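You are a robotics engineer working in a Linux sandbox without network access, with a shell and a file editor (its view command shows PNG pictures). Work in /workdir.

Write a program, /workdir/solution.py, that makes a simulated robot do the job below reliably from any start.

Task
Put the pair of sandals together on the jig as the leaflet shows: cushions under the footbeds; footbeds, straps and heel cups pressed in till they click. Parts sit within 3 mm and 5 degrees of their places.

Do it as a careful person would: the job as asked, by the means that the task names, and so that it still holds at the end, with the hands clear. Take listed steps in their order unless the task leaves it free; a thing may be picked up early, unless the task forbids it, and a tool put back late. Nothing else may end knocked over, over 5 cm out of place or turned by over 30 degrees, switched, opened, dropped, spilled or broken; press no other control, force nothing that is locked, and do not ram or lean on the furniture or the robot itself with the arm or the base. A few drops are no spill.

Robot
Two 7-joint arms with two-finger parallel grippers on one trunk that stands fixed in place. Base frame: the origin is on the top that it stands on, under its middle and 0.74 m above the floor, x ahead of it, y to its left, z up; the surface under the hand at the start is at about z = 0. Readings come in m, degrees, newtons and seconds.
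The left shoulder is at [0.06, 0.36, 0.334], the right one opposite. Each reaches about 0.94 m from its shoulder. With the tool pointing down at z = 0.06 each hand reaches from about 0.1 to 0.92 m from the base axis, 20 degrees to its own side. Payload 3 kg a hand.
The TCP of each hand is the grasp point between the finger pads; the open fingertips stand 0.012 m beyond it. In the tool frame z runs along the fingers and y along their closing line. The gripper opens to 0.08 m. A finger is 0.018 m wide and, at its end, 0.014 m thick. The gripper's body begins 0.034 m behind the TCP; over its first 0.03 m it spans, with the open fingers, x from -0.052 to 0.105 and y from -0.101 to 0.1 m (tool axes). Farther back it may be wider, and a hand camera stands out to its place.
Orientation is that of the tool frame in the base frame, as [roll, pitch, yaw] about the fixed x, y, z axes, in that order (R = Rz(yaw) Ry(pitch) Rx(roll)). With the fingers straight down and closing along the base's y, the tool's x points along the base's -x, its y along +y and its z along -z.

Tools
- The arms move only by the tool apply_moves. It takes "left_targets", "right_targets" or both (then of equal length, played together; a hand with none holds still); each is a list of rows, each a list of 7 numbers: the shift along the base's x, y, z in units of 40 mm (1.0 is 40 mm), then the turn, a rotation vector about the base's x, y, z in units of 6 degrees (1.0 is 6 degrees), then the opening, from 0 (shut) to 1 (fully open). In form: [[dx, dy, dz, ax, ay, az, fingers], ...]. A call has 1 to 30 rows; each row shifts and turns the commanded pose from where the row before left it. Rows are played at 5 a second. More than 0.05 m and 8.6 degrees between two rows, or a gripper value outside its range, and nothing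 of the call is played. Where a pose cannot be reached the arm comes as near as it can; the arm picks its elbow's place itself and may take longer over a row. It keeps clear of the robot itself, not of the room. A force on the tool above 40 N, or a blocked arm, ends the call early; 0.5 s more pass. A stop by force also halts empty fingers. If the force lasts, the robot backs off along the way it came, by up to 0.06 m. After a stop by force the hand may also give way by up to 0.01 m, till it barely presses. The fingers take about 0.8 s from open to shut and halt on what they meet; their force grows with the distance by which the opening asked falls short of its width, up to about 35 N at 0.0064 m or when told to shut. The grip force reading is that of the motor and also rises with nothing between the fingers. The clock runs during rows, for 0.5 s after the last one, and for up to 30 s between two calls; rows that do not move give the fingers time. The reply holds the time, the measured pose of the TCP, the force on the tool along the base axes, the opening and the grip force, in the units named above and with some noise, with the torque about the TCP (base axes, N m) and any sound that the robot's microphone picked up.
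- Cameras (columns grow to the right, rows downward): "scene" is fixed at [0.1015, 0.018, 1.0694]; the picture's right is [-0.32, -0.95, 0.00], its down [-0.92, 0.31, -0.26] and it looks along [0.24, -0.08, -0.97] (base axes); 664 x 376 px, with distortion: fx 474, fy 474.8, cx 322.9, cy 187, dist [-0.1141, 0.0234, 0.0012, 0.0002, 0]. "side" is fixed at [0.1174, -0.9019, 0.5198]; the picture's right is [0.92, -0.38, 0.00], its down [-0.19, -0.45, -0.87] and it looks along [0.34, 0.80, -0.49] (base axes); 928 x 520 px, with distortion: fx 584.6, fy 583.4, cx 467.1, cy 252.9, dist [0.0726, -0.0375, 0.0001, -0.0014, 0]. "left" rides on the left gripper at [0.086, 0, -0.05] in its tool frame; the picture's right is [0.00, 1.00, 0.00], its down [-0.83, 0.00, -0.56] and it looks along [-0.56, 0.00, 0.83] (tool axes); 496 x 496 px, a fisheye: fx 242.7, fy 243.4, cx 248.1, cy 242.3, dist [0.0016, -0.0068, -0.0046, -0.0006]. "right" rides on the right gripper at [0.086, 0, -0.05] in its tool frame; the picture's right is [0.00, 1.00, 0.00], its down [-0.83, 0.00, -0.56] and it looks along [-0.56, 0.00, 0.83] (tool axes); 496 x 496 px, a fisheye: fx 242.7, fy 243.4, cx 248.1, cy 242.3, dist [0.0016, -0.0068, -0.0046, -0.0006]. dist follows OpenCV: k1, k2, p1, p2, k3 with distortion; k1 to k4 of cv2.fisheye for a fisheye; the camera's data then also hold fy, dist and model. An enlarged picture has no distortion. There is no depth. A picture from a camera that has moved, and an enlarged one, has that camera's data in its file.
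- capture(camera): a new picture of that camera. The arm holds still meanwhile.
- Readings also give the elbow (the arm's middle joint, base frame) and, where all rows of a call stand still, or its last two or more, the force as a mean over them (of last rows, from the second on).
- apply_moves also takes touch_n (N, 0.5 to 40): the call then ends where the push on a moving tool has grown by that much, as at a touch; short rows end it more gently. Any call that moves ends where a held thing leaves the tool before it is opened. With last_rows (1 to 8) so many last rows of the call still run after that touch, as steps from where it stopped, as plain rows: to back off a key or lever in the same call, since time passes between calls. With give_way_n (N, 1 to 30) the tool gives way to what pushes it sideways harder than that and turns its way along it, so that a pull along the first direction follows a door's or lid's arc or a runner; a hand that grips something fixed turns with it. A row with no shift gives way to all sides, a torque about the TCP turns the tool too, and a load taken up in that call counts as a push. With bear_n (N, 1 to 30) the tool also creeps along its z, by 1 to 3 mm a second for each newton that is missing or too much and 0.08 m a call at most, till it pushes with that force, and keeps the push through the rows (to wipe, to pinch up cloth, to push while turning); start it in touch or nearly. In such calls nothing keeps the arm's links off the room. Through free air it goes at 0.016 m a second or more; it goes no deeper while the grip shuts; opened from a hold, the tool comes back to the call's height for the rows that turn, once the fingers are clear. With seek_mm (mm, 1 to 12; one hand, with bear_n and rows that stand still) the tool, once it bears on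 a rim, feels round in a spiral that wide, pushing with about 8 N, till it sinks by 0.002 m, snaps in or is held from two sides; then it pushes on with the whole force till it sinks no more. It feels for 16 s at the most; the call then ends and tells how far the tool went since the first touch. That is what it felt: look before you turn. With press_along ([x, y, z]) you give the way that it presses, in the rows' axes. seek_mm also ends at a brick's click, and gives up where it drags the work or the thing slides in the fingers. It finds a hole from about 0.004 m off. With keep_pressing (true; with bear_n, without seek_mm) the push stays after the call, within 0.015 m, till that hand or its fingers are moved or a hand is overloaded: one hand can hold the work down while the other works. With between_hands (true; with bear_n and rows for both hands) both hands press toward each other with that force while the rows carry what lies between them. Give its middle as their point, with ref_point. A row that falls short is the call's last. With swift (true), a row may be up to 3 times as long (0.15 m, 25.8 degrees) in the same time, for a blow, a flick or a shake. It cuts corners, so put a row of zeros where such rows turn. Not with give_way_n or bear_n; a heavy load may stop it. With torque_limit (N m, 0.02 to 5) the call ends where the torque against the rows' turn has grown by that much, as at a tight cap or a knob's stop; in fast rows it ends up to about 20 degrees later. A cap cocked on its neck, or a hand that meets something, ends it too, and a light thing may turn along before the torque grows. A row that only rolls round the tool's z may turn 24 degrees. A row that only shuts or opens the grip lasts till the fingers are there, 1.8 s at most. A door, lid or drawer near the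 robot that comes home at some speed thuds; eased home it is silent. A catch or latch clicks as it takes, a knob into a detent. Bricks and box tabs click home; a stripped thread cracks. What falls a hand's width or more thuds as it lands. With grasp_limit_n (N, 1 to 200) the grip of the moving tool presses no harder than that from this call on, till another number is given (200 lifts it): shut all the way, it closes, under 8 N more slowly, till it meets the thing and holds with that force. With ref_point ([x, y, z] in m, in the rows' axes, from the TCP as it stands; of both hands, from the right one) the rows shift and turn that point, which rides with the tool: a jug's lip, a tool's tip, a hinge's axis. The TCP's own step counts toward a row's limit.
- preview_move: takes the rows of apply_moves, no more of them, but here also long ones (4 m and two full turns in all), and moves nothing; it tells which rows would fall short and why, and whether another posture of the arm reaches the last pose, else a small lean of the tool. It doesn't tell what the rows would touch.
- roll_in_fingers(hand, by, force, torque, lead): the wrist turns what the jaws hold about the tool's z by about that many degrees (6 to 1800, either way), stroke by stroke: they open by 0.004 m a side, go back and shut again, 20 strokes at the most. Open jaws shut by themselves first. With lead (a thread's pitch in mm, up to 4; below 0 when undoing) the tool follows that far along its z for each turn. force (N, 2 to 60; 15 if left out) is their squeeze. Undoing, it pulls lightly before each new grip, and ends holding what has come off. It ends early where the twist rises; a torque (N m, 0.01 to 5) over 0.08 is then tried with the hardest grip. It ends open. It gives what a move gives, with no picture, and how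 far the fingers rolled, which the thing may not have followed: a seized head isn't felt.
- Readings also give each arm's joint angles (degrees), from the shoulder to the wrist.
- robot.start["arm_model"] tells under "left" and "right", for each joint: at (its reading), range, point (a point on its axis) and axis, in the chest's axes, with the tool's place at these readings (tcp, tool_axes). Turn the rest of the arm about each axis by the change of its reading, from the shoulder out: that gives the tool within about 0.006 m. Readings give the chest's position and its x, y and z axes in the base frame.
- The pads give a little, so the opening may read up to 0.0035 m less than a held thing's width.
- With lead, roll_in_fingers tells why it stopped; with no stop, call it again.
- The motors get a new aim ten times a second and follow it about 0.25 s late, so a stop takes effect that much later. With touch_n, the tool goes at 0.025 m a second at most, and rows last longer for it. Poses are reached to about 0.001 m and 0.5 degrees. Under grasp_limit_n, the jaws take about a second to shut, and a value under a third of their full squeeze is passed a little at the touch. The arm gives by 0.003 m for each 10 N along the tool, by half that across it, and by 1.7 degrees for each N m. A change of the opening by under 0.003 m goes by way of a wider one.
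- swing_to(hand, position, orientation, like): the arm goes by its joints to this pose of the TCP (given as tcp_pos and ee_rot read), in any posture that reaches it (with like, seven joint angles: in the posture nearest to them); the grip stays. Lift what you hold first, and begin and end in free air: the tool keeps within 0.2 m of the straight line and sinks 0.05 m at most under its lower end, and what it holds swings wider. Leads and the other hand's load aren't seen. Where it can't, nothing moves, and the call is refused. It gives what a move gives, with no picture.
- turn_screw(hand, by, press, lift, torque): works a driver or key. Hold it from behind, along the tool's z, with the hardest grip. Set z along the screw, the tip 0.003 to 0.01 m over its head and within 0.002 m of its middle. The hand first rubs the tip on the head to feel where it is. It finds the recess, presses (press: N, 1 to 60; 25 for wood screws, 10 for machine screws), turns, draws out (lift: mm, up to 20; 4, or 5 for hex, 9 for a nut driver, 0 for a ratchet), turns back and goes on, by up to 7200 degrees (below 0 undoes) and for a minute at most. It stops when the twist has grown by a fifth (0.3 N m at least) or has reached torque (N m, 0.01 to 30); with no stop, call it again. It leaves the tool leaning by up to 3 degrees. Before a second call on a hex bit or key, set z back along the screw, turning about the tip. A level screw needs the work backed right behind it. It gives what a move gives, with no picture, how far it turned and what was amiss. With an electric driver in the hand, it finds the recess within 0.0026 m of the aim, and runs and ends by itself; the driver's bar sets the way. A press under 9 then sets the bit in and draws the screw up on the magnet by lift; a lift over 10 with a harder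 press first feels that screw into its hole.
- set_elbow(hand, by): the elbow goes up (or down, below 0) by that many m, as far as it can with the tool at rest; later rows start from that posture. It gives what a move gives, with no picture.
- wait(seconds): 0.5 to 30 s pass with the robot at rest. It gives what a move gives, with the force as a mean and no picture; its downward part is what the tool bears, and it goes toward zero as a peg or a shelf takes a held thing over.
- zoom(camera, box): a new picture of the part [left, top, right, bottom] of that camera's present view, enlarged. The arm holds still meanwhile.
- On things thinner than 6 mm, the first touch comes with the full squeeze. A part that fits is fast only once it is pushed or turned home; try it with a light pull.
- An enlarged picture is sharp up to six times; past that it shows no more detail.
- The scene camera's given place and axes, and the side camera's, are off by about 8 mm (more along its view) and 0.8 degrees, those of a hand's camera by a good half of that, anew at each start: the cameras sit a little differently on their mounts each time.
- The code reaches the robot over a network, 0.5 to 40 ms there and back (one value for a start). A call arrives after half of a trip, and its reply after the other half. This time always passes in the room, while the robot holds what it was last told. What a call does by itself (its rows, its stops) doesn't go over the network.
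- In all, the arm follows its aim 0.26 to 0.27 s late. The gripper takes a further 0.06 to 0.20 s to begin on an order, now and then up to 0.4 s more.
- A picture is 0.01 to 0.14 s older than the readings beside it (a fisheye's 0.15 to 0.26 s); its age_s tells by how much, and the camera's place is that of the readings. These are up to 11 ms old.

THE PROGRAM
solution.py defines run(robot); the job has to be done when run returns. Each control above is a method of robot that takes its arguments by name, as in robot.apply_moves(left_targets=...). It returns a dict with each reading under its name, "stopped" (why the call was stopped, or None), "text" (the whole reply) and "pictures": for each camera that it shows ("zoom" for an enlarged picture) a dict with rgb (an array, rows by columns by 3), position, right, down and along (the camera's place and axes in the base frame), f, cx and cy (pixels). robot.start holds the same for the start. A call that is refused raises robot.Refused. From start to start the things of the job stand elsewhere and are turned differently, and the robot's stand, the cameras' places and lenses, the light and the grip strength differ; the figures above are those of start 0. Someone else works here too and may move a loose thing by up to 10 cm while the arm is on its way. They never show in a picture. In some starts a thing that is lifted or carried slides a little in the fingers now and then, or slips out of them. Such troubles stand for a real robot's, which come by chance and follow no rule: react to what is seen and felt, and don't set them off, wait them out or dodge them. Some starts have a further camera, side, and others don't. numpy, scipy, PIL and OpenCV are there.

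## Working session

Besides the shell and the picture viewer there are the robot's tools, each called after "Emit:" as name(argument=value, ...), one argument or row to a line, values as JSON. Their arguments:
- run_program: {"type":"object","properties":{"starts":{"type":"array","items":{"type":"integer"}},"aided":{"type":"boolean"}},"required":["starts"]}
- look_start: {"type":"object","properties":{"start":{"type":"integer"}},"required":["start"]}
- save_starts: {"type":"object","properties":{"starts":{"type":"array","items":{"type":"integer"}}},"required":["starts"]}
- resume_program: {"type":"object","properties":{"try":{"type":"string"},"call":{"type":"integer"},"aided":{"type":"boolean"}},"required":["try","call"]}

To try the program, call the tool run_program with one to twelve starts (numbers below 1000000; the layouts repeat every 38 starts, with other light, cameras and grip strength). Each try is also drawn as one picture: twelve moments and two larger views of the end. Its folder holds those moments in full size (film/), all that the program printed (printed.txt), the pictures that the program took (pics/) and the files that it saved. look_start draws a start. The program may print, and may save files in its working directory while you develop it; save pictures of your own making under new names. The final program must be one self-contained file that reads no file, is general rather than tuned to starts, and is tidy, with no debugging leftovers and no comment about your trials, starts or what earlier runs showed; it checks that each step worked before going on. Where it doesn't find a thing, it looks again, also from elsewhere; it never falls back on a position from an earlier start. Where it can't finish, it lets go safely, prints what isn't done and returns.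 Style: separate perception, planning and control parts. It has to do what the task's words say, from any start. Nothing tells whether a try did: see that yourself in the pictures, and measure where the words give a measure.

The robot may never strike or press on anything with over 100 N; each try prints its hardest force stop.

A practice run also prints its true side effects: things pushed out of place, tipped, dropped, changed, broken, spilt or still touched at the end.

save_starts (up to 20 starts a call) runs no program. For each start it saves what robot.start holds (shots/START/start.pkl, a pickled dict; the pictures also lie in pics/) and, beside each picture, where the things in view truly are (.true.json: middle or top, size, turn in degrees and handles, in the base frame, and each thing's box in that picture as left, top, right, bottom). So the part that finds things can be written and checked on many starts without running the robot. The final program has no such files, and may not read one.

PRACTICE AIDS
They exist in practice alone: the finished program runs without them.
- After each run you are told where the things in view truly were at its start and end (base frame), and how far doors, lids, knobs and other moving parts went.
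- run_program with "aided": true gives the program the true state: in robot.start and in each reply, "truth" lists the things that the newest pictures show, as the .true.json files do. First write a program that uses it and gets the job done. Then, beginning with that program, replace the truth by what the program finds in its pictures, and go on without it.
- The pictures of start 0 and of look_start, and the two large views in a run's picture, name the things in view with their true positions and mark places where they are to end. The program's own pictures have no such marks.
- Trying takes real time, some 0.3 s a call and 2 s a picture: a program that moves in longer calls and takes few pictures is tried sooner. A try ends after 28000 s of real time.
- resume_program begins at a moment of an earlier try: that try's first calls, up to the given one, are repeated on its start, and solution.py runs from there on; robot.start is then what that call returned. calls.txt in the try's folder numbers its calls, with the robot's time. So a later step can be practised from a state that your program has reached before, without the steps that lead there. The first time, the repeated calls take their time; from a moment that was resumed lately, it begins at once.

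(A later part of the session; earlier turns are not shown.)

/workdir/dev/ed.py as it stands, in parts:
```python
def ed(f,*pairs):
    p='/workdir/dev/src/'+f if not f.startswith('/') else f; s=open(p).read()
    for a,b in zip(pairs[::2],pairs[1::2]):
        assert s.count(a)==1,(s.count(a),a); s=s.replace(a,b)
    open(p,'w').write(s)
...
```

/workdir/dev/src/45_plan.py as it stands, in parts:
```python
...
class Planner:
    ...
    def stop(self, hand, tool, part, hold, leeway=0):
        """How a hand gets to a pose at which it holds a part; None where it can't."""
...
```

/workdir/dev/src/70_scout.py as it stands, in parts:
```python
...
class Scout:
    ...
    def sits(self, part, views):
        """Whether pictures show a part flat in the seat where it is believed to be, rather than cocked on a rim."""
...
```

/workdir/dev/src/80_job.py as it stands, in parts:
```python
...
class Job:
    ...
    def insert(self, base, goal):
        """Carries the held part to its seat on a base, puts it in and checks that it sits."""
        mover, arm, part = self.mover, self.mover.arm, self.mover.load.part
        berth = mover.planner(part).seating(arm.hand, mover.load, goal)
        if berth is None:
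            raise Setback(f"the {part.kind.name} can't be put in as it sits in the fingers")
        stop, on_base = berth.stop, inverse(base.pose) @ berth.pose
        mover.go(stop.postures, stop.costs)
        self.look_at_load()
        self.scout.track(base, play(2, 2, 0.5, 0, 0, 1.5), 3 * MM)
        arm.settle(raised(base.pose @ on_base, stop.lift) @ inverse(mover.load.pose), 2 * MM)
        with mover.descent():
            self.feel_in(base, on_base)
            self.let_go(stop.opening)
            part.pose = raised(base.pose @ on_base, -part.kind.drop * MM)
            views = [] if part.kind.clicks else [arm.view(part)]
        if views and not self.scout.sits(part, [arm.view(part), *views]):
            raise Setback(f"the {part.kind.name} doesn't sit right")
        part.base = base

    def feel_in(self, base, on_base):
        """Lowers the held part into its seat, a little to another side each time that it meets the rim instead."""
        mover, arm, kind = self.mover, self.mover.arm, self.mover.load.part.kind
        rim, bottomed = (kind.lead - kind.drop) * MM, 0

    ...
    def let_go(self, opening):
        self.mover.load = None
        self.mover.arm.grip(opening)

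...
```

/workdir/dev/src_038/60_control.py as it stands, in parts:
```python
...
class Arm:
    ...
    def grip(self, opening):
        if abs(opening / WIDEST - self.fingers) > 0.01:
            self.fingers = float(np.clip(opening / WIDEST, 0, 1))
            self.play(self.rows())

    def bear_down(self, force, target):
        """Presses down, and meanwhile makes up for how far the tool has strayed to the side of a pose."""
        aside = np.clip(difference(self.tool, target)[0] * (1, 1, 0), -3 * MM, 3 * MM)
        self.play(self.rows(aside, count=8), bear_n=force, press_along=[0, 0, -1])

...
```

Emit:
resume_program(
  try="038_start39",
  call=622,
  aided=true,
)

```text
start 39: the program ran to its end; ended at 710 s after 27 calls; force stops 0; side effects: none; picture: runs/041_start39/film.png
truly, at the start (base frame, m): sandal jig middle [0.335, -0.39, 0.016], turned -90.0 degrees; left sandal sole middle [0.333, -0.214, 0.014], turned -1.0 degrees; heel cushion middle [0.258, -0.055, 0.005], turned -15.0 degrees; ball cushion middle [0.503, -0.05, 0.005], turned -38.0 degrees; right sandal sole middle [0.285, -0.575, 0.014], turned 5.0 degrees; heel cushion middle [0.354, -0.762, 0.005], turned -133.0 degrees; ball cushion middle [0.141, -0.672, 0.005], turned -12.0 degrees; left footbed middle [0.335, -0.122, 0.004], turned 0.0 degrees; toe strap middle [0.501, 0.013, 0.022], turned -101.0 degrees; instep strap middle [0.426, -0.061, 0.028], turned 92.0 degrees; ankle strap middle [0.489, -0.296, 0.032], turned 13.0 degrees; heel cup middle [0.517, -0.12, 0.026], turned 24.0 degrees; right footbed middle [0.465, -0.708, 0.004], turned 95.0 degrees; toe strap middle [0.278, -0.738, 0.022], turned 1.0 degrees; instep strap middle [0.495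, -0.566, 0.028], turned -11.0 degrees; ankle strap middle [0.437, -0.56, 0.032], turned 8.0 degrees
truly, at the end (base frame, m): sandal jig middle [0.335, -0.39, 0.016], turned -90.0 degrees; left sandal sole middle [0.343, -0.335, 0.035], turned 0.0 degrees; heel cushion middle [0.285, -0.335, 0.036], turned -107.0 degrees; ball cushion middle [0.384, -0.335, 0.036], turned -128.0 degrees; right sandal sole middle [0.343, -0.446, 0.035], turned 1.0 degrees; heel cushion middle [0.285, -0.447, 0.036], turned -44.0 degrees; ball cushion middle [0.383, -0.445, 0.036], turned -162.0 degrees; left footbed middle [0.343, -0.335, 0.045], turned 0.0 degrees; toe strap middle [0.385, -0.335, 0.052], turned 180.0 degrees; instep strap middle [0.343, -0.335, 0.058], turned 0.0 degrees; ankle strap middle [0.303, -0.335, 0.062], turned 0.0 degrees; heel cup middle [0.517, -0.12, 0.026], turned 24.0 degrees; right footbed middle [0.344, -0.446, 0.045], turned 1.0 degrees; toe strap middle [0.386, -0.446, 0.053], turned 1.0 degrees; instep strap middle [0.355, -0.446, 0.062], turned 1.0 degrees; ankle strap middle [0.437, -0.56, 0.032], turned 8.0 degrees
Not done: the right sandal lacks its ankle strap; the left sandal lacks its heel cup; the right sandal lacks its heel cup; a part on the left sole came loose and didn't click in again.
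```

```bash
cd /workdir/runs/041_start39; cut -c1-200 dev.txt | head -60
```

```text
  657.0 step ======== ankle strap -1 real 418 cpu 1
  658.0     swing   [0.303, -0.3346, 0.1869] F [-0.8, -0.3, 0.3] op 0.0677   [ 49.  47.  31.  77. -25.  63.  82.]
  659.4     apply 1x [0. 0. 0.] f0  [0.303, -0.3347, 0.187] F [-0.1, -0.4, -0.8] op 0.0   
  663.1     apply 16x [  0.    0.4 -76.7] f0 {'touch_n': 6} [0.3021, -0.3348, 0.1105] F [-0.1, 0.4, 0.1] op 0.0   
  665.2     apply 8x [0.9 0.5 0. ] f0 {'bear_n': 12} [0.3023, -0.3351, 0.1066] F [-2.7, 4.8, 12.9] op 0.0   
  666.6     apply 4x [ 0.   0.  80.4] f0  [0.3029, -0.3348, 0.1798] F [0.5, 0.4, -0.4] op 0.0   
  667.8     swing   [0.3429, -0.335, 0.1778] F [-0.4, -0.9, 0.2] op 0.0   [ 56.  47.  17.  72. -13.  63.  73.]
  671.5     apply 16x [  0.1   0.3 -76.6] f0 {'touch_n': 6} [0.3418, -0.3349, 0.1008] F [0.0, 0.3, 0.5] op 0.0   
  673.6     apply 8x [1.2 0.2 0. ] f0 {'bear_n': 12} [0.3422, -0.3353, 0.0977] F [-5.0, 7.2, 13.5] op 0.0   
  675.0     apply 4x [ 0.   0.  80.1] f0  [0.3418, -0.3339, 0.1712] F [0.1, 0.4, -0.7] op 0.0   
  676.0     swing   [0.3856, -0.3348, 0.1665] F [-0.5, 0.5, 0.2] op 0.0   [59. 52. 10. 64. -8. 64. 68.]
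  679.7     apply 16x [ -0.7  -0.3 -76.9] f0 {'touch_n': 6} [0.3843, -0.3356, 0.0895] F [0.3, 0.0, -0.6] op 0.0   
  681.9     apply 8x [0.6 0.5 0. ] f0 {'bear_n': 12} [0.3846, -0.3358, 0.0856] F [-5.5, 5.8, 12.1] op 0.0   
  683.2     apply 4x [ 0.   0.  80.9] f0  [0.3848, -0.3352, 0.1584] F [0.1, -0.6, 0.0] op 0.0   
  684.1     swing   [0.364, -0.3349, 0.142] F [-0.4, 0.3, -0.3] op 0.0   [63. 51.  6. 69. -5. 60. 68.]
  687.8     apply 16x [ -0.1  -0.  -76.8] f0 {'touch_n': 6} [0.3631, -0.3357, 0.0654] F [0.4, 0.9, 0.5] op 0.0   
  690.0     apply 8x [0.8 0.8 0. ] f0 {'bear_n': 12} [0.3632, -0.3358, 0.0612] F [-4.5, 5.9, 12.2] op 0.0   
  691.3     apply 4x [ 0.   0.  80.8] f0  [0.3649, -0.334, 0.1358] F [0.5, 0.7, -0.4] op 0.0   
  692.7     swing   [0.5229, -0.1859, 0.3005] F [-0.3, -0.2, 0.1] op 0.0   [47. 32.  4. 77. -3. 71. 50.]
  695.8     swing   [0.4401, 0.3595, 0.627] F [1.3, -0.4, -0.1] op 0.0   [  0. -25.  -0. 100.   0. 105.   0.]
  698.5     swing   [0.385, -0.3352, 0.1664] F [-0.8, 0.1, -0.3] op 0.07   [  2. -20.   4. 169.   2.  32.   3.]
  700.1     apply 1x [0. 0. 0.] f0  [0.385, -0.3351, 0.1665] F [0.2, -0.7, -0.5] op 0.0002   
  703.8     apply 16x [ -0.1   0.  -76.9] f0 {'touch_n': 6} [0.3846, -0.3352, 0.0897] F [0.1, 0.2, 0.5] op 0.0002   
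  706.0     apply 8x [0.3 0.1 0. ] f0 {'bear_n': 12} [0.3849, -0.3349, 0.0858] F [-4.3, 0.3, 12.9] op 0.0002   
  707.3     apply 4x [ 0.   0.  80.7] f0  [0.3837, -0.3348, 0.1613] F [0.7, 0.0, -0.3] op 0.0002   
  707.3 wind_up 
  710.0     swing   [0.4385, -0.3602, 0.6279] F [0.1, -0.6, 0.3] op 0.0002   [ -0. -25.   0. 100.   0. 105.  -0.]
  710.0 END real 448 cpu 1
```

```bash
cd /workdir/dev; python - <<'E'
import glob,re,numpy as np
A=[]
for f in sorted(glob.glob('/workdir/runs/03[128]*/dev.txt')):
    L=open(f).read().split('\n'); z0=None
    for i,l in enumerate(L):
        m=re.search(r' pick (\w+) (.*?) at .* w(\d+) tilt (\d+)',l)
        if m: pk=m.groups()
        m=re.search(r'apply 1x \[0. 0. 0.\] f0  \[.*?, .*?, (.*?)\] F',l)
        if m: z0=float(m[1])
        m=re.search(r"'touch_n': 5} \[.*?, .*?, (.*?)\] F (\[.*?\]).*row (\d+).*snap",l)
        if m and 'strap' in pk[1]:
            A.append(((float(m[1])-z0)*1000-29.5,int(m[3]),'pop' in L[i+1],pk,f.split('/')[3],m[2]))
d=np.array([a[0] for a in A if not a[2]]); print(len(d),np.percentile(d,[5,25,50,75,95]))
for a in A:
    if a[2]: print(a)
E
```

```text
163 [-0.39  0.1   0.3   0.5   3.48]
(4.699999999999996, 10, True, ('right', 'toe strap', '71', '40'), '031_start21', '[1.1, 0.2, 1.5]')
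(0.3999999999999986, 10, True, ('right', 'toe strap', '71', '14'), '032_start31', '[0.3, 0.3, 0.8]')
(0.3000000000000078, 11, True, ('left', 'ankle strap', '54', '0'), '038_start39', '[0.5, 0.3, 0.4]')
(-0.10000000000000497, 10, True, ('right', 'toe strap', '71', '0'), '038_start47', '[-1.1, -1.1, 2.9]')
(0.6000000000000085, 9, True, ('right', 'ankle strap', '54', '14'), '038_start52', '[1.3, 0.0, -1.5]')
```

```bash
cd /workdir/dev; python - <<'E'
from ed import *
ed('80_job.py','''            self.feel_in(base, on_base)
            self.let_go(stop.opening)
''','''            self.feel_in(base, on_base)
            latched = mover.body.latched
            for _ in range(3):
                arm.grip(stop.opening)
                if mover.body.latched >= latched:
                    break
                arm.grip(0)
                arm.bear_down(self.PRESSES[0], arm.tool)
                if mover.body.latched < latched:
                    self.feel_in(base, on_base)
            self.let_go(stop.opening)
''','''"""Carries the held part to its seat on a base, puts it in and checks that it sits."""''',
'''"""Carries the held part to its seat on a base and puts it in, again if it pops loose as the fingers open."""''')
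E
./build.sh
```

```text
2370 ../solution.py
```

Emit:
run_program(
  starts=[54,58,60,61,62,64,66,71,73,45,56,65],
  aided=true,
)

```text
start 54: the program ran to its end; ended at 746 s after 680 calls; force stops 0; side effects: none; picture: runs/042_start54/film.png
truly, at the start (base frame, m): sandal jig middle [0.335, -0.19, 0.016], turned -90.0 degrees; left sandal sole middle [0.136, 0.123, 0.014], turned -105.0 degrees; heel cushion middle [0.584, 0.126, 0.005], turned 69.0 degrees; ball cushion middle [0.453, -0.017, 0.005], turned -52.0 degrees; right sandal sole middle [0.34, -0.368, 0.014], turned -3.0 degrees; heel cushion middle [0.309, -0.577, 0.005], turned -138.0 degrees; ball cushion middle [0.439, -0.548, 0.005], turned 32.0 degrees; left footbed middle [0.325, 0.072, 0.004], turned 9.0 degrees; toe strap middle [0.254, -0.036, 0.022], turned -52.0 degrees; instep strap middle [0.466, 0.065, 0.028], turned 135.0 degrees; ankle strap middle [0.488, -0.135, 0.032], turned 10.0 degrees; heel cup middle [0.539, 0.188, 0.026], turned 112.0 degrees; right footbed middle [0.306, -0.467, 0.004], turned 4.0 degrees; toe strap middle [0.461, -0.462, 0.022], turned 77.0 degrees; instep strap middle [0.482, -0.347, 0.028], turned -4.0 degrees; ankle strap middle [0.485, -0.257, 0.032], turned 3.0 degrees
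truly, at the end (base frame, m): sandal jig middle [0.335, -0.19, 0.016], turned -90.0 degrees; left sandal sole middle [0.342, -0.134, 0.035], turned 0.0 degrees; heel cushion middle [0.284, -0.134, 0.036], turned 99.0 degrees; ball cushion middle [0.382, -0.133, 0.036], turned -9.0 degrees; right sandal sole middle [0.343, -0.245, 0.035], turned 0.0 degrees; heel cushion middle [0.285, -0.246, 0.036], turned -101.0 degrees; ball cushion middle [0.383, -0.246, 0.036], turned 33.0 degrees; left footbed middle [0.343, -0.134, 0.045], turned 1.0 degrees; toe strap middle [0.384, -0.133, 0.052], turned -179.0 degrees; instep strap middle [0.342, -0.133, 0.058], turned 180.0 degrees; ankle strap middle [0.302, -0.134, 0.062], turned 1.0 degrees; heel cup middle [0.264, -0.134, 0.056], turned 0.0 degrees; right footbed middle [0.344, -0.245, 0.045], turned 0.0 degrees; toe strap middle [0.385, -0.245, 0.052], turned -180.0 degrees; instep strap middle [0.343, -0.245, 0.058], turned 0.0 degrees; ankle strap middle [0.303, -0.245, 0.062], turned 1.0 degrees
Trying again: the heel cushion isn't where it was.
Trying again: there is no room for the hand.
Both sandals are together.

start 58: the program ran to its end; ended at 890 s after 800 calls; force stops 0; side effects: none; picture: runs/042_start58/film.png
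truly, at the start (base frame, m): sandal jig middle [0.335, -0.39, 0.016], turned -90.0 degrees; left sandal sole middle [0.316, -0.219, 0.014], turned 4.0 degrees; heel cushion middle [0.319, -0.021, 0.005], turned -176.0 degrees; ball cushion middle [0.075, -0.206, 0.005], turned 70.0 degrees; right sandal sole middle [0.311, -0.598, 0.014], turned -11.0 degrees; heel cushion middle [0.497, -0.743, 0.005], turned 5.0 degrees; ball cushion middle [0.476, -0.631, 0.005], turned 11.0 degrees; left footbed middle [0.371, -0.098, 0.004], turned 2.0 degrees; toe strap middle [0.544, -0.001, 0.022], turned -36.0 degrees; instep strap middle [0.487, -0.195, 0.028], turned -88.0 degrees; ankle strap middle [0.493, -0.37, 0.032], turned 0.0 degrees; heel cup middle [0.209, -0.005, 0.026], turned 170.0 degrees; right footbed middle [0.234, -0.747, 0.004], turned -25.0 degrees; toe strap middle [0.489, -0.548, 0.022], turned 22.0 degrees; instep strap middle [0.494, -0.272, 0.028], turned -85.0 degrees; ankle strap middle [0.509, -0.444, 0.032], turned 7.0 degrees
truly, at the end (base frame, m): sandal jig middle [0.335, -0.39, 0.016], turned -90.0 degrees; left sandal sole middle [0.342, -0.335, 0.035], turned 0.0 degrees; heel cushion middle [0.284, -0.334, 0.036], turned 120.0 degrees; right sandal sole middle [0.342, -0.446, 0.035], turned 0.0 degrees; heel cushion middle [0.284, -0.446, 0.036], turned 33.0 degrees; ball cushion middle [0.382, -0.447, 0.036], turned 25.0 degrees; left footbed middle [0.343, -0.335, 0.045], turned 0.0 degrees; toe strap middle [0.384, -0.335, 0.052], turned 0.0 degrees; instep strap middle [0.342, -0.334, 0.058], turned 180.0 degrees; ankle strap middle [0.302, -0.334, 0.062], turned 180.0 degrees; heel cup middle [0.265, -0.334, 0.056],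 turned 0.0 degrees; right footbed middle [0.343, -0.446, 0.045], turned 0.0 degrees; toe strap middle [0.384, -0.447, 0.052], turned 0.0 degrees; instep strap middle [0.342, -0.446, 0.058], turned 180.0 degrees; ankle strap middle [0.302, -0.446, 0.062], turned -180.0 degrees; heel cup middle [0.265, -0.446, 0.056], turned 0.0 degrees
Trying again: the heel cup isn't where it was.
Both sandals are together.

start 60: the program ran to its end; ended at 813 s after 757 calls; force stops 0; side effects: none; picture: runs/042_start60/film.png
truly, at the start (base frame, m): sandal jig middle [0.335, -0.04, 0.016], turned -90.0 degrees; left sandal sole middle [0.323, 0.14, 0.014], turned 2.0 degrees; heel cushion middle [0.171, 0.171, 0.005], turned -118.0 degrees; ball cushion middle [0.463, 0.108, 0.005], turned 0.0 degrees; right sandal sole middle [0.329, -0.238, 0.014], turned 4.0 degrees; heel cushion middle [0.064, -0.224, 0.005], turned -139.0 degrees; ball cushion middle [0.143, -0.111, 0.005], turned -141.0 degrees; left footbed middle [0.225, 0.249, 0.004], turned -5.0 degrees; toe strap middle [0.493, 0.295, 0.022], turned 63.0 degrees; instep strap middle [0.498, 0.235, 0.028], turned 61.0 degrees; ankle strap middle [0.486, -0.021, 0.032], turned -12.0 degrees; heel cup middle [0.403, 0.293, 0.026], turned -60.0 degrees; right footbed middle [0.327, -0.343, 0.004], turned -174.0 degrees; toe strap middle [0.41, -0.461, 0.022], turned 167.0 degrees; instep strap middle [0.475, -0.295, 0.028], turned 143.0 degrees; ankle strap middle [0.498, -0.131, 0.032], turned -23.0 degrees
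truly, at the end (base frame, m): sandal jig middle [0.335, -0.04, 0.016], turned -90.0 degrees; left sandal sole middle [0.343, 0.015, 0.035], turned 0.0 degrees; heel cushion middle [0.285, 0.015, 0.036], turned -148.0 degrees; ball cushion middle [0.384, 0.015, 0.036], turned -45.0 degrees; right sandal sole middle [0.342, -0.096, 0.035], turned 0.0 degrees; heel cushion middle [0.284, -0.097, 0.036], turned 9.0 degrees; ball cushion middle [0.382, -0.096, 0.036], turned -161.0 degrees; left footbed middle [0.344, 0.015, 0.045], turned 0.0 degrees; toe strap middle [0.385, 0.016, 0.052], turned 0.0 degrees; instep strap middle [0.343, 0.015, 0.058], turned 0.0 degrees; ankle strap middle [0.303, 0.015, 0.062], turned 1.0 degrees; heel cup middle [0.266, 0.015, 0.056], turned 0.0 degrees; right footbed middle [0.342, -0.096, 0.045], turned 1.0 degrees; toe strap middle [0.384, -0.096, 0.052], turned 0.0 degrees; instep strap middle [0.342, -0.096, 0.058], turned -180.0 degrees; ankle strap middle [0.302, -0.096, 0.062], turned 0.0 degrees
Trying again: the ball cushion isn't where it was.
Trying again: the toe strap slipped out of the fingers.
Both sandals are together.

start 61: the program ran to its end; ended at 832 s after 759 calls; force stops 0; side effects: none; picture: runs/042_start61/film.png
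truly, at the start (base frame, m): sandal jig middle [0.335, -0.14, 0.016], turned -90.0 degrees; left sandal sole middle [0.328, 0.031, 0.014], turned 0.0 degrees; heel cushion middle [0.556, 0.213, 0.005], turned 70.0 degrees; ball cushion middle [0.474, 0.065, 0.005], turned 107.0 degrees; right sandal sole middle [0.323, -0.311, 0.014], turned -3.0 degrees; heel cushion middle [0.428, -0.53, 0.005], turned 123.0 degrees; ball cushion middle [0.309, -0.505, 0.005], turned -78.0 degrees; left footbed middle [0.334, 0.181, 0.004], turned -1.0 degrees; toe strap middle [0.512, 0.156, 0.022], turned -86.0 degrees; instep strap middle [0.625, 0.234, 0.028], turned 55.0 degrees; ankle strap middle [0.485, -0.017, 0.032], turned -5.0 degrees; heel cup middle [0.167, 0.118, 0.026], turned 148.0 degrees; right footbed middle [0.288, -0.416, 0.004], turned 5.0 degrees; toe strap middle [0.468, -0.35, 0.022], turned 149.0 degrees; instep strap middle [0.481, -0.457, 0.028], turned -163.0 degrees; ankle strap middle [0.487, -0.152, 0.032], turned -1.0 degrees
truly, at the end (base frame, m): sandal jig middle [0.335, -0.14, 0.016], turned -90.0 degrees; left sandal sole middle [0.344, -0.084, 0.035], turned 0.0 degrees; heel cushion middle [0.286, -0.083, 0.036], turned -48.0 degrees; ball cushion middle [0.384, -0.084, 0.036], turned 151.0 degrees; right sandal sole middle [0.343, -0.196, 0.035], turned 0.0 degrees; heel cushion middle [0.285, -0.196, 0.036], turned -148.0 degrees; ball cushion middle [0.382, -0.197, 0.036], turned 12.0 degrees; left footbed middle [0.345, -0.084, 0.045], turned 0.0 degrees; toe strap middle [0.386, -0.084, 0.052], turned 180.0 degrees; instep strap middle [0.344, -0.084, 0.058], turned 0.0 degrees; ankle strap middle [0.304, -0.084, 0.062],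 turned 180.0 degrees; heel cup middle [0.267, -0.083, 0.056], turned 0.0 degrees; right footbed middle [0.343, -0.196, 0.045], turned 0.0 degrees; toe strap middle [0.385, -0.196, 0.052], turned -180.0 degrees; instep strap middle [0.343, -0.196, 0.058], turned -180.0 degrees; ankle strap middle [0.303, -0.196, 0.062], turned 0.0 degrees
Trying again: the hand met something on its way down.
Both sandals are together.

start 62: the program ran to its end; ended at 778 s after 695 calls; force stops 0; side effects: none; picture: runs/042_start62/film.png
truly, at the start (base frame, m): sandal jig middle [0.335, 0.01, 0.016], turned -90.0 degrees; left sandal sole middle [0.329, 0.191, 0.014], turned 0.0 degrees; heel cushion middle [0.534, 0.314, 0.005], turned 23.0 degrees; ball cushion middle [0.474, 0.343, 0.005], turned -36.0 degrees; right sandal sole middle [0.325, -0.168, 0.014], turned 0.0 degrees; heel cushion middle [0.464, -0.319, 0.005], turned 27.0 degrees; ball cushion middle [0.386, -0.285, 0.005], turned -18.0 degrees; left footbed middle [0.326, 0.282, 0.004], turned 0.0 degrees; toe strap middle [0.49, 0.192, 0.022], turned -12.0 degrees; instep strap middle [0.313, 0.376, 0.028], turned -106.0 degrees; ankle strap middle [0.487, 0.036, 0.032], turned -11.0 degrees; heel cup middle [0.175, 0.26, 0.026], turned 75.0 degrees; right footbed middle [0.251, -0.278, 0.004], turned -13.0 degrees; toe strap middle [0.518, -0.305, 0.022], turned -176.0 degrees; instep strap middle [0.472, -0.241, 0.028], turned 84.0 degrees; ankle strap middle [0.485, -0.117, 0.032], turned 1.0 degrees
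truly, at the end (base frame, m): sandal jig middle [0.335, 0.01, 0.016], turned -90.0 degrees; left sandal sole middle [0.342, 0.066, 0.035], turned 0.0 degrees; heel cushion middle [0.284, 0.066, 0.036], turned 95.0 degrees; ball cushion middle [0.382, 0.066, 0.036], turned -93.0 degrees; right sandal sole middle [0.344, -0.046, 0.035], turned 0.0 degrees; heel cushion middle [0.285, -0.046, 0.036], turned 24.0 degrees; ball cushion middle [0.384, -0.047, 0.036], turned 26.0 degrees; left footbed middle [0.343, 0.066, 0.045], turned 0.0 degrees; toe strap middle [0.384, 0.066, 0.052], turned 0.0 degrees; instep strap middle [0.342, 0.066, 0.058], turned 180.0 degrees; ankle strap middle [0.302, 0.066, 0.062], turned 0.0 degrees; heel cup middle [0.265, 0.066, 0.056], turned 0.0 degrees; right footbed middle [0.344, -0.046, 0.045], turned 0.0 degrees; toe strap middle [0.386, -0.047, 0.052], turned 179.0 degrees; instep strap middle [0.344, -0.046, 0.058], turned 180.0 degrees; ankle strap middle [0.304, -0.046, 0.062], turned -180.0 degrees
Trying again: the left footbed slipped out of the fingers.
Trying again: the ankle strap can't be put in as it sits in the fingers.
Both sandals are together.

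start 64: the program ran to its end; ended at 811 s after 745 calls; force stops 0; side effects: none; picture: runs/042_start64/film.png
truly, at the start (base frame, m): sandal jig middle [0.335, -0.19, 0.016], turned -90.0 degrees; left sandal sole middle [0.286, -0.018, 0.014], turned -3.0 degrees; heel cushion middle [0.093, 0.084, 0.005], turned -83.0 degrees; ball cushion middle [0.588, 0.102, 0.005], turned 159.0 degrees; right sandal sole middle [0.315, -0.364, 0.014], turned 0.0 degrees; heel cushion middle [0.543, -0.472, 0.005], turned -85.0 degrees; ball cushion middle [0.483, -0.431, 0.005], turned -26.0 degrees; left footbed middle [0.224, 0.121, 0.004], turned -178.0 degrees; toe strap middle [0.482, 0.138, 0.022], turned -35.0 degrees; instep strap middle [0.492, -0.014, 0.028], turned -9.0 degrees; ankle strap middle [0.426, -0.026, 0.032], turned 13.0 degrees; heel cup middle [0.387, 0.084, 0.026], turned 163.0 degrees; right footbed middle [0.312, -0.509, 0.004], turned -31.0 degrees; toe strap middle [0.608, -0.458, 0.022], turned -163.0 degrees; instep strap middle [0.468, -0.354, 0.028], turned 13.0 degrees; ankle strap middle [0.5, -0.253, 0.032], turned 1.0 degrees
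truly, at the end (base frame, m): sandal jig middle [0.335, -0.19, 0.016], turned -90.0 degrees; left sandal sole middle [0.343, -0.135, 0.035], turned 0.0 degrees; right sandal sole middle [0.342, -0.246, 0.035], turned 0.0 degrees; heel cushion middle [0.283, -0.247, 0.036], turned 5.0 degrees; ball cushion middle [0.381, -0.247, 0.036], turned -41.0 degrees; left footbed middle [0.344, -0.135, 0.045], turned 0.0 degrees; toe strap middle [0.385, -0.135, 0.052], turned 0.0 degrees; instep strap middle [0.343, -0.135, 0.058], turned 1.0 degrees; ankle strap middle [0.303, -0.135, 0.062], turned 0.0 degrees; heel cup middle [0.266, -0.135, 0.056], turned 0.0 degrees; right footbed middle [0.342, -0.246, 0.045], turned 0.0 degrees; toe strap middle [0.384, -0.247, 0.052], turned 180.0 degrees; instep strap middle [0.342, -0.246, 0.058], turned -1.0 degrees; ankle strap middle [0.302, -0.246, 0.062], turned 0.0 degrees; heel cup middle [0.264, -0.246, 0.056], turned 0.0 degrees
Trying again: the ankle strap can't be put in as it sits in the fingers.
Both sandals are together.

start 66: the program ran to its end; ended at 770 s after 693 calls; force stops 0; side effects: none; picture: runs/042_start66/film.png
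truly, at the start (base frame, m): sandal jig middle [0.335, -0.29, 0.016], turned -90.0 degrees; left sandal sole middle [0.351, -0.114, 0.014], turned -6.0 degrees; heel cushion middle [0.12, -0.145, 0.005], turned -101.0 degrees; ball cushion middle [0.145, -0.009, 0.005], turned -120.0 degrees; right sandal sole middle [0.356, -0.513, 0.014], turned -5.0 degrees; heel cushion middle [0.208, -0.506, 0.005], turned -3.0 degrees; ball cushion middle [0.588, -0.54, 0.005], turned -33.0 degrees; left footbed middle [0.337, 0.01, 0.004], turned 2.0 degrees; toe strap middle [0.582, 0.018, 0.022], turned 121.0 degrees; instep strap middle [0.483, -0.125, 0.028], turned 13.0 degrees; ankle strap middle [0.483, -0.235, 0.032], turned 2.0 degrees; heel cup middle [0.566, 0.084, 0.026], turned -107.0 degrees; right footbed middle [0.179, -0.631, 0.004], turned -174.0 degrees; toe strap middle [0.376, -0.656, 0.022], turned -162.0 degrees; instep strap middle [0.442, -0.615, 0.028], turned -109.0 degrees; ankle strap middle [0.492, -0.344, 0.032], turned -4.0 degrees
truly, at the end (base frame, m): sandal jig middle [0.335, -0.29, 0.016], turned -90.0 degrees; left sandal sole middle [0.343, -0.235, 0.035], turned 0.0 degrees; ball cushion middle [0.384, -0.235, 0.036], turned -91.0 degrees; right sandal sole middle [0.342, -0.346, 0.035], turned 0.0 degrees; heel cushion middle [0.284, -0.346, 0.036], turned 58.0 degrees; ball cushion middle [0.383, -0.346, 0.036], turned -18.0 degrees; left footbed middle [0.344, -0.235, 0.045], turned 0.0 degrees; toe strap middle [0.385, -0.235, 0.052], turned 0.0 degrees; instep strap middle [0.343, -0.235, 0.058], turned 0.0 degrees; ankle strap middle [0.303, -0.235, 0.062], turned 0.0 degrees; heel cup middle [0.266, -0.235, 0.056],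 turned 0.0 degrees; right footbed middle [0.343, -0.346, 0.045], turned 0.0 degrees; toe strap middle [0.384, -0.346, 0.052], turned 180.0 degrees; instep strap middle [0.342, -0.346, 0.058], turned 0.0 degrees; ankle strap middle [0.302, -0.346, 0.062], turned -180.0 degrees; heel cup middle [0.265, -0.346, 0.056], turned 0.0 degrees
Both sandals are together.

start 71: the program ran to its end; ended at 846 s after 789 calls; force stops 0; side effects: none; picture: runs/042_start71/film.png
truly, at the start (base frame, m): sandal jig middle [0.335, -0.49, 0.016], turned -90.0 degrees; left sandal sole middle [0.325, -0.312, 0.014], turned 0.0 degrees; heel cushion middle [0.578, -0.191, 0.005], turned -4.0 degrees; ball cushion middle [0.488, -0.209, 0.005], turned 54.0 degrees; right sandal sole middle [0.319, -0.673, 0.014], turned 0.0 degrees; heel cushion middle [0.553, -0.788, 0.005], turned 16.0 degrees; ball cushion middle [0.076, -0.659, 0.005], turned 36.0 degrees; left footbed middle [0.214, -0.197, 0.004], turned -9.0 degrees; toe strap middle [0.415, -0.205, 0.022], turned -170.0 degrees; instep strap middle [0.531, -0.082, 0.028], turned 78.0 degrees; ankle strap middle [0.499, -0.455, 0.032], turned -4.0 degrees; heel cup middle [0.152, -0.116, 0.026], turned 102.0 degrees; right footbed middle [0.326, -0.762, 0.004], turned 0.0 degrees; toe strap middle [0.209, -0.875, 0.022], turned 96.0 degrees; instep strap middle [0.397, -0.864, 0.028], turned 40.0 degrees; ankle strap middle [0.491, -0.591, 0.032], turned -17.0 degrees
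truly, at the end (base frame, m): sandal jig middle [0.335, -0.49, 0.016], turned -90.0 degrees; left sandal sole middle [0.344, -0.433, 0.035], turned -1.0 degrees; heel cushion middle [0.286, -0.431, 0.036], turned -7.0 degrees; ball cushion middle [0.384, -0.433, 0.036], turned -67.0 degrees; right sandal sole middle [0.342, -0.546, 0.035], turned 0.0 degrees; heel cushion middle [0.284, -0.546, 0.036], turned -47.0 degrees; ball cushion middle [0.382, -0.547, 0.036], turned 170.0 degrees; left footbed middle [0.345, -0.433, 0.045], turned -1.0 degrees; toe strap middle [0.386, -0.434, 0.052], turned 178.0 degrees; instep strap middle [0.344, -0.433, 0.058], turned -1.0 degrees; ankle strap middle [0.304, -0.432, 0.062], turned 179.0 degrees; heel cup middle [0.267, -0.431, 0.056], turned -2.0 degrees; right footbed middle [0.343, -0.546, 0.045], turned 0.0 degrees; toe strap middle [0.384, -0.547, 0.052], turned 179.0 degrees; instep strap middle [0.342, -0.547, 0.058], turned 0.0 degrees; ankle strap middle [0.302, -0.546, 0.062], turned 0.0 degrees
Trying again: the ankle strap can't be put in as it sits in the fingers.
Trying again: the heel cup doesn't go into its place.
Both sandals are together.

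start 73: the program ran to its end; ended at 724 s after 672 calls; force stops 0; side effects: none; picture: runs/042_start73/film.png
truly, at the start (base frame, m): sandal jig middle [0.335, -0.19, 0.016], turned -90.0 degrees; left sandal sole middle [0.296, -0.013, 0.014], turned -1.0 degrees; heel cushion middle [0.505, 0.146, 0.005], turned 106.0 degrees; ball cushion middle [0.12, 0.105, 0.005], turned 108.0 degrees; right sandal sole middle [0.309, -0.371, 0.014], turned 1.0 degrees; heel cushion middle [0.256, -0.577, 0.005], turned -85.0 degrees; ball cushion middle [0.398, -0.577, 0.005], turned -177.0 degrees; left footbed middle [0.351, 0.091, 0.004], turned -4.0 degrees; toe strap middle [0.469, -0.026, 0.022], turned 148.0 degrees; instep strap middle [0.505, 0.206, 0.028], turned -126.0 degrees; ankle strap middle [0.496, -0.173, 0.032], turned -25.0 degrees; heel cup middle [0.529, 0.081, 0.026], turned -29.0 degrees; right footbed middle [0.328, -0.475, 0.004], turned 0.0 degrees; toe strap middle [0.505, -0.476, 0.022], turned 147.0 degrees; instep strap middle [0.557, -0.565, 0.028], turned -141.0 degrees; ankle strap middle [0.488, -0.263, 0.032], turned -20.0 degrees
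truly, at the end (base frame, m): sandal jig middle [0.335, -0.19, 0.016], turned -90.0 degrees; left sandal sole middle [0.343, -0.135, 0.035], turned 0.0 degrees; heel cushion middle [0.285, -0.135, 0.036], turned -46.0 degrees; right sandal sole middle [0.343, -0.246, 0.035], turned 0.0 degrees; heel cushion middle [0.284, -0.246, 0.036], turned 124.0 degrees; ball cushion middle [0.382, -0.247, 0.036], turned -176.0 degrees; left footbed middle [0.344, -0.135, 0.045], turned 0.0 degrees; toe strap middle [0.385, -0.135, 0.052], turned -180.0 degrees; instep strap middle [0.343, -0.135, 0.058], turned -180.0 degrees; ankle strap middle [0.303, -0.135, 0.062], turned 0.0 degrees; heel cup middle [0.266, -0.135, 0.056], turned 0.0 degrees; right footbed middle [0.343, -0.246, 0.045], turned 0.0 degrees; toe strap middle [0.385, -0.246, 0.052], turned 180.0 degrees; instep strap middle [0.343, -0.246, 0.058], turned -180.0 degrees; ankle strap middle [0.303, -0.246, 0.062], turned 0.0 degrees; heel cup middle [0.265, -0.246, 0.056], turned 0.0 degrees
Both sandals are together.

start 45: the program ran to its end; ended at 733 s after 678 calls; force stops 0; side effects: none; picture: runs/042_start45/film.png
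truly, at the start (base frame, m): sandal jig middle [0.335, -0.14, 0.016], turned -90.0 degrees; left sandal sole middle [0.325, 0.038, 0.014], turned 0.0 degrees; heel cushion middle [0.154, 0.25, 0.005], turned -59.0 degrees; ball cushion middle [0.481, 0.141, 0.005], turned -175.0 degrees; right sandal sole middle [0.385, -0.314, 0.014], turned 3.0 degrees; heel cushion middle [0.341, -0.495, 0.005], turned 80.0 degrees; ball cushion middle [0.58, -0.409, 0.005], turned 57.0 degrees; left footbed middle [0.286, 0.164, 0.004], turned -12.0 degrees; toe strap middle [0.479, 0.021, 0.022], turned 53.0 degrees; instep strap middle [0.466, 0.24, 0.028], turned 16.0 degrees; ankle strap middle [0.49, -0.101, 0.032], turned 25.0 degrees; heel cup middle [0.559, 0.248, 0.026], turned 155.0 degrees; right footbed middle [0.285, -0.409, 0.004], turned -1.0 degrees; toe strap middle [0.502, -0.462, 0.022], turned -30.0 degrees; instep strap middle [0.418, -0.511, 0.028], turned -139.0 degrees; ankle strap middle [0.509, -0.185, 0.032], turned 3.0 degrees
truly, at the end (base frame, m): sandal jig middle [0.335, -0.14, 0.016], turned -90.0 degrees; left sandal sole middle [0.342, -0.084, 0.035], turned 0.0 degrees; ball cushion middle [0.382, -0.084, 0.036], turned 109.0 degrees; right sandal sole middle [0.342, -0.195, 0.035], turned 0.0 degrees; heel cushion middle [0.284, -0.196, 0.036], turned -70.0 degrees; ball cushion middle [0.383, -0.195, 0.036], turned 27.0 degrees; left footbed middle [0.343, -0.084, 0.045], turned -1.0 degrees; toe strap middle [0.384, -0.084, 0.052], turned 0.0 degrees; instep strap middle [0.342, -0.084, 0.058], turned 0.0 degrees; ankle strap middle [0.302, -0.084, 0.062], turned 0.0 degrees; heel cup middle [0.265, -0.084, 0.056], turned -1.0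 degrees; right footbed middle [0.343, -0.195, 0.045], turned 0.0 degrees; toe strap middle [0.384, -0.195, 0.052], turned 0.0 degrees; instep strap middle [0.342, -0.195, 0.058], turned -180.0 degrees; ankle strap middle [0.302, -0.196, 0.062], turned 0.0 degrees; heel cup middle [0.265, -0.196, 0.056], turned 0.0 degrees
Both sandals are together.

start 56: the program ran to its end; ended at 854 s after 735 calls; force stops 0; side effects: none; picture: runs/042_start56/film.png
truly, at the start (base frame, m): sandal jig middle [0.269, -0.226, 0.016], turned -89.0 degrees; left sandal sole middle [0.325, -0.062, 0.014], turned 0.0 degrees; heel cushion middle [0.233, 0.129, 0.005], turned -70.0 degrees; ball cushion middle [0.491, -0.055, 0.005], turned 45.0 degrees; right sandal sole middle [0.327, -0.4, 0.014], turned 1.0 degrees; heel cushion middle [0.477, -0.428, 0.005], turned 85.0 degrees; ball cushion middle [0.465, -0.56, 0.005], turned 21.0 degrees; left footbed middle [0.135, 0.07, 0.004], turned 109.0 degrees; toe strap middle [0.663, 0.035, 0.022], turned -48.0 degrees; instep strap middle [0.376, 0.034, 0.028], turned 147.0 degrees; ankle strap middle [0.502, -0.126, 0.032], turned -22.0 degrees; heel cup middle [0.489, 0.141, 0.026], turned -101.0 degrees; right footbed middle [0.331, -0.52, 0.004], turned -4.0 degrees; toe strap middle [0.531, -0.551, 0.022], turned -173.0 degrees; instep strap middle [0.155, -0.625, 0.028], turned -165.0 degrees; ankle strap middle [0.493, -0.318, 0.032], turned 20.0 degrees
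truly, at the end (base frame, m): sandal jig middle [0.269, -0.226, 0.016], turned -89.0 degrees; left sandal sole middle [0.276, -0.17, 0.035], turned 0.0 degrees; ball cushion middle [0.316, -0.169, 0.036], turned 91.0 degrees; right sandal sole middle [0.277, -0.282, 0.035], turned 0.0 degrees; heel cushion middle [0.219, -0.283, 0.036], turned -123.0 degrees; ball cushion middle [0.317, -0.283, 0.036], turned 66.0 degrees; left footbed middle [0.277, -0.17, 0.045], turned 0.0 degrees; toe strap middle [0.318, -0.169, 0.052], turned -179.0 degrees; instep strap middle [0.276, -0.17, 0.058], turned -180.0 degrees; ankle strap middle [0.236, -0.17, 0.062], turned 1.0 degrees; heel cup middle [0.198, -0.17, 0.056], turned 1.0 degrees; right footbed middle [0.278, -0.282, 0.045], turned 0.0 degrees; toe strap middle [0.319, -0.283, 0.052], turned -180.0 degrees; instep strap middle [0.277, -0.282, 0.058], turned 180.0 degrees; ankle strap middle [0.237, -0.282, 0.062], turned -180.0 degrees; heel cup middle [0.2, -0.282, 0.056], turned 0.0 degrees
Trying again: the heel cup slipped out of the fingers.
Both sandals are together.

start 65: the program ran to its end; ended at 755 s after 677 calls; force stops 0; side effects: none; picture: runs/042_start65/film.png
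truly, at the start (base frame, m): sandal jig middle [0.335, 0.01, 0.016], turned -90.0 degrees; left sandal sole middle [0.322, 0.189, 0.014], turned 2.0 degrees; heel cushion middle [0.167, 0.13, 0.005], turned 159.0 degrees; ball cushion middle [0.493, 0.377, 0.005], turned -152.0 degrees; right sandal sole middle [0.336, -0.167, 0.014], turned -4.0 degrees; heel cushion middle [0.398, -0.348, 0.005], turned 101.0 degrees; ball cushion middle [0.191, -0.18, 0.005], turned -24.0 degrees; left footbed middle [0.325, 0.282, 0.004], turned 0.0 degrees; toe strap middle [0.474, 0.264, 0.022], turned -65.0 degrees; instep strap middle [0.569, 0.308, 0.028], turned -43.0 degrees; ankle strap middle [0.457, 0.172, 0.032], turned 19.0 degrees; heel cup middle [0.354, 0.378, 0.026], turned 19.0 degrees; right footbed middle [0.334, -0.264, 0.004], turned -1.0 degrees; toe strap middle [0.489, -0.314, 0.022], turned 0.0 degrees; instep strap middle [0.124, -0.235, 0.008], turned 64.0 degrees; ankle strap middle [0.497, -0.128, 0.032], turned -15.0 degrees
truly, at the end (base frame, m): sandal jig middle [0.335, 0.01, 0.016], turned -90.0 degrees; left sandal sole middle [0.342, 0.066, 0.035], turned 0.0 degrees; heel cushion middle [0.285, 0.066, 0.036], turned 159.0 degrees; ball cushion middle [0.382, 0.066, 0.036], turned 149.0 degrees; right sandal sole middle [0.344, -0.045, 0.035], turned 0.0 degrees; heel cushion middle [0.286, -0.045, 0.036], turned 160.0 degrees; ball cushion middle [0.383, -0.045, 0.036], turned 5.0 degrees; left footbed middle [0.343, 0.066, 0.045], turned 0.0 degrees; toe strap middle [0.384, 0.066, 0.052], turned -1.0 degrees; instep strap middle [0.342, 0.066, 0.058], turned 1.0 degrees; ankle strap middle [0.302, 0.066, 0.062], turned 0.0 degrees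; heel cup middle [0.265, 0.066, 0.056], turned 0.0 degrees; right footbed middle [0.344, -0.045, 0.045], turned 0.0 degrees; toe strap middle [0.386, -0.045, 0.052], turned 0.0 degrees; instep strap middle [0.344, -0.045, 0.058], turned -1.0 degrees; ankle strap middle [0.304, -0.045, 0.062], turned -1.0 degrees
Trying again: the hand met something on its way down.
Trying again: the heel cup isn't where it was.
Both sandals are together.
```

```bash
cd /workdir/dev; cp -r src src_042; cat endtruth.py; python endtruth.py 042; grep -c "heard: pop" ../runs/042*/dev.txt | grep -v ":0"; grep -h -B4 "SETBACK.*\(met something\|as it sits\)" ../runs/042*/dev.txt | cut -c1-190
```

```text
import pickle,sys,glob,numpy as np
def loadall(p):
    out=[]
    with open(p,'rb') as f:
        while True:
            try: out.append(pickle.load(f))
            except EOFError: return out
SEAT={'heel cushion':(-58,1),'ball cushion':(40,1),'footbed':(0,10),'toe strap':(42,16.5),'instep strap':(0,22.3),'ankle strap':(-40,26.8),'heel cup':(-77.5,20.5)}
for pat in sys.argv[1:]:
  for r in sorted(glob.glob(f'/workdir/runs/{pat}*')):
    try: F=loadall(r+'/fits.pkl')
    except Exception as e: continue
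    last={}
    for f in F:
        T=f['truth'] or []
        soles=[t for t in T if 'sole' in t['name'] and t['centre'][2]>.03]
        for s in soles:
            for t in T:
                n=t['name'].replace('left ','').replace('right ','')
                if n in SEAT:
                    a=np.radians(s['yaw']); R=np.array([[np.cos(a),np.sin(a),0],[-np.sin(a),np.cos(a),0],[0,0,1]])
                    d=R@(np.array(t['centre'])-s['centre'])*1000-(SEAT[n][0],0,SEAT[n][1])
                    if np.linalg.norm(d)<8: last[s['name'][0]+' '+n]=(d.round(0),t['tilt'],(t['yaw']-s['yaw']+90)%180-90)
    print(r[-11:],' | '.join(f"{k[:7]} {d.astype(int)} t{t} y{y:.0f}" for k,(d,t,y) in last.items() if (t>1 or np.abs(d).max()>1 or (abs(y)>2 and 'cush' not in k))),len(last))
042_start45  13
042_start54  13
042_start56  13
042_start58  13
042_start60  13
042_start61  13
042_start62  13
042_start64  13
042_start65  13
042_start66  13
042_start71  13
042_start73  13
  627.7   #104 measure_load ankle strap e0.85 c0.89 s0.86 d [ 0.2  0.1  0.2  0.1 -0.2  0.1] TRUE-err [-0.1 -0.  -0. ] yaw 0.2 tilt 0.2/0 
  627.7   #105 track left sole e0.90 c0.77 s0.72 d [ 0.2  0.2  0.1 -0.   0.  -0. ] TRUE-err [ 0.2 -0.2  0.5] yaw 0.1 tilt 0.0/0 
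  631.1     apply 12x [  0.2   0.8 -55.2] f0 {'touch_n': 6} [0.3033, -0.0825, 0.0823] F [0.4, 0.1, -0.4] op 0.0527 row 12 (left hand): TOUCH  
  632.2     apply 3x [ 0.   0.  52.5] f0  [0.3051, -0.0823, 0.1353] F [-0.6, -0.4, -0.1] op 0.0527   
  632.2 SETBACK in insert : the hand met something on its way down [ 57.  12.   4. 136.  -1.  32.  62.]
--
  643.0     apply 1x [0. 0. 0.] f0  [0.485, -0.1165, 0.0327] F [0.6, 0.4, 0.0] op 0.0532   
  644.1     apply 3x [ 0.   0.  70.3] f0  [0.4862, -0.1167, 0.1031] F [-0.8, -0.6, 0.9] op 0.0532   
  645.2   #108 measure_load ankle strap e0.84 c0.90 s0.80 d [-0.7 -0.1  0.8 -0.   0.7 -0.2] TRUE-err [0.9 0.2 0.5] yaw 0.1 tilt 0.8/0 
  645.2 insert 
  645.2 SETBACK in insert : the ankle strap can't be put in as it sits in the fingers [ 47.  33.   1. 107.  -1.  40.  50.]
--
  622.4     apply 1x [0. 0. 0.] f0  [0.4268, -0.0264, 0.0327] F [-0.2, -0.1, -0.3] op 0.0529   
  623.5     apply 3x [ 0.   0.  70.5] f0  [0.4265, -0.0264, 0.1044] F [0.3, 0.4, 0.4] op 0.0529   
  624.6   #103 measure_load ankle strap e0.79 c0.96 s0.64 d [ 0.1 -0.   0.6  0.2 -0.   0.1] TRUE-err [-0.3  0.1  0.5] yaw 0.3 tilt 0.4/1 
  624.6 insert 
  624.6 SETBACK in insert : the ankle strap can't be put in as it sits in the fingers [ 47.  20.  -0. 131.   0.  30.  59.]
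--
  640.0     apply 7x [ -0.5   0.8 -33.2] f66 {'touch_n': 6} [0.3612, 0.381, 0.0571] F [-0.3, -0.2, 0.1] op 0.0657   
  641.1   #108 track heel cup e0.77 c0.99 s1.00 d [ 0.2  0.2 -0.1  0.   0.   0. ] TRUE-err [-0.8 -0.  -0.9] yaw 0.3 tilt 0.0/0 
  642.5     apply 5x [  0.   -0.1 -20.9] f66 {'touch_n': 6} [0.3617, 0.3815, 0.0481] F [-0.4, 0.3, -0.6] op 0.0657 row 4 (right hand): TOUCH  
  643.5     apply 2x [ 0.   0.  41.5] f66  [0.3623, 0.3793, 0.0882] F [0.3, 0.5, -0.1] op 0.0657   
  643.5 SETBACK in pick : the hand met something on its way down [66. 69.  4. 44. -4. 67. 50.]
--
  612.1     apply 1x [0. 0. 0.] f0  [0.4904, -0.5907, 0.0328] F [0.5, -1.2, -1.1] op 0.0527   
  613.3     apply 3x [ 0.   0.  72.1] f0  [0.4898, -0.5911, 0.1043] F [-0.6, 0.1, -0.8] op 0.0527   
  614.3   #102 measure_load ankle strap e0.81 c0.79 s0.76 d [ 0.2 -0.1  0.6 -0.2  0.2 -0.2] TRUE-err [-0.6  0.8  0.4] yaw -0.3 tilt 0.3/0 
  614.3 insert 
  614.3 SETBACK in insert : the ankle strap can't be put in as it sits in the fingers [-17.  19. -11. 130.   1.  46. -11.]
```

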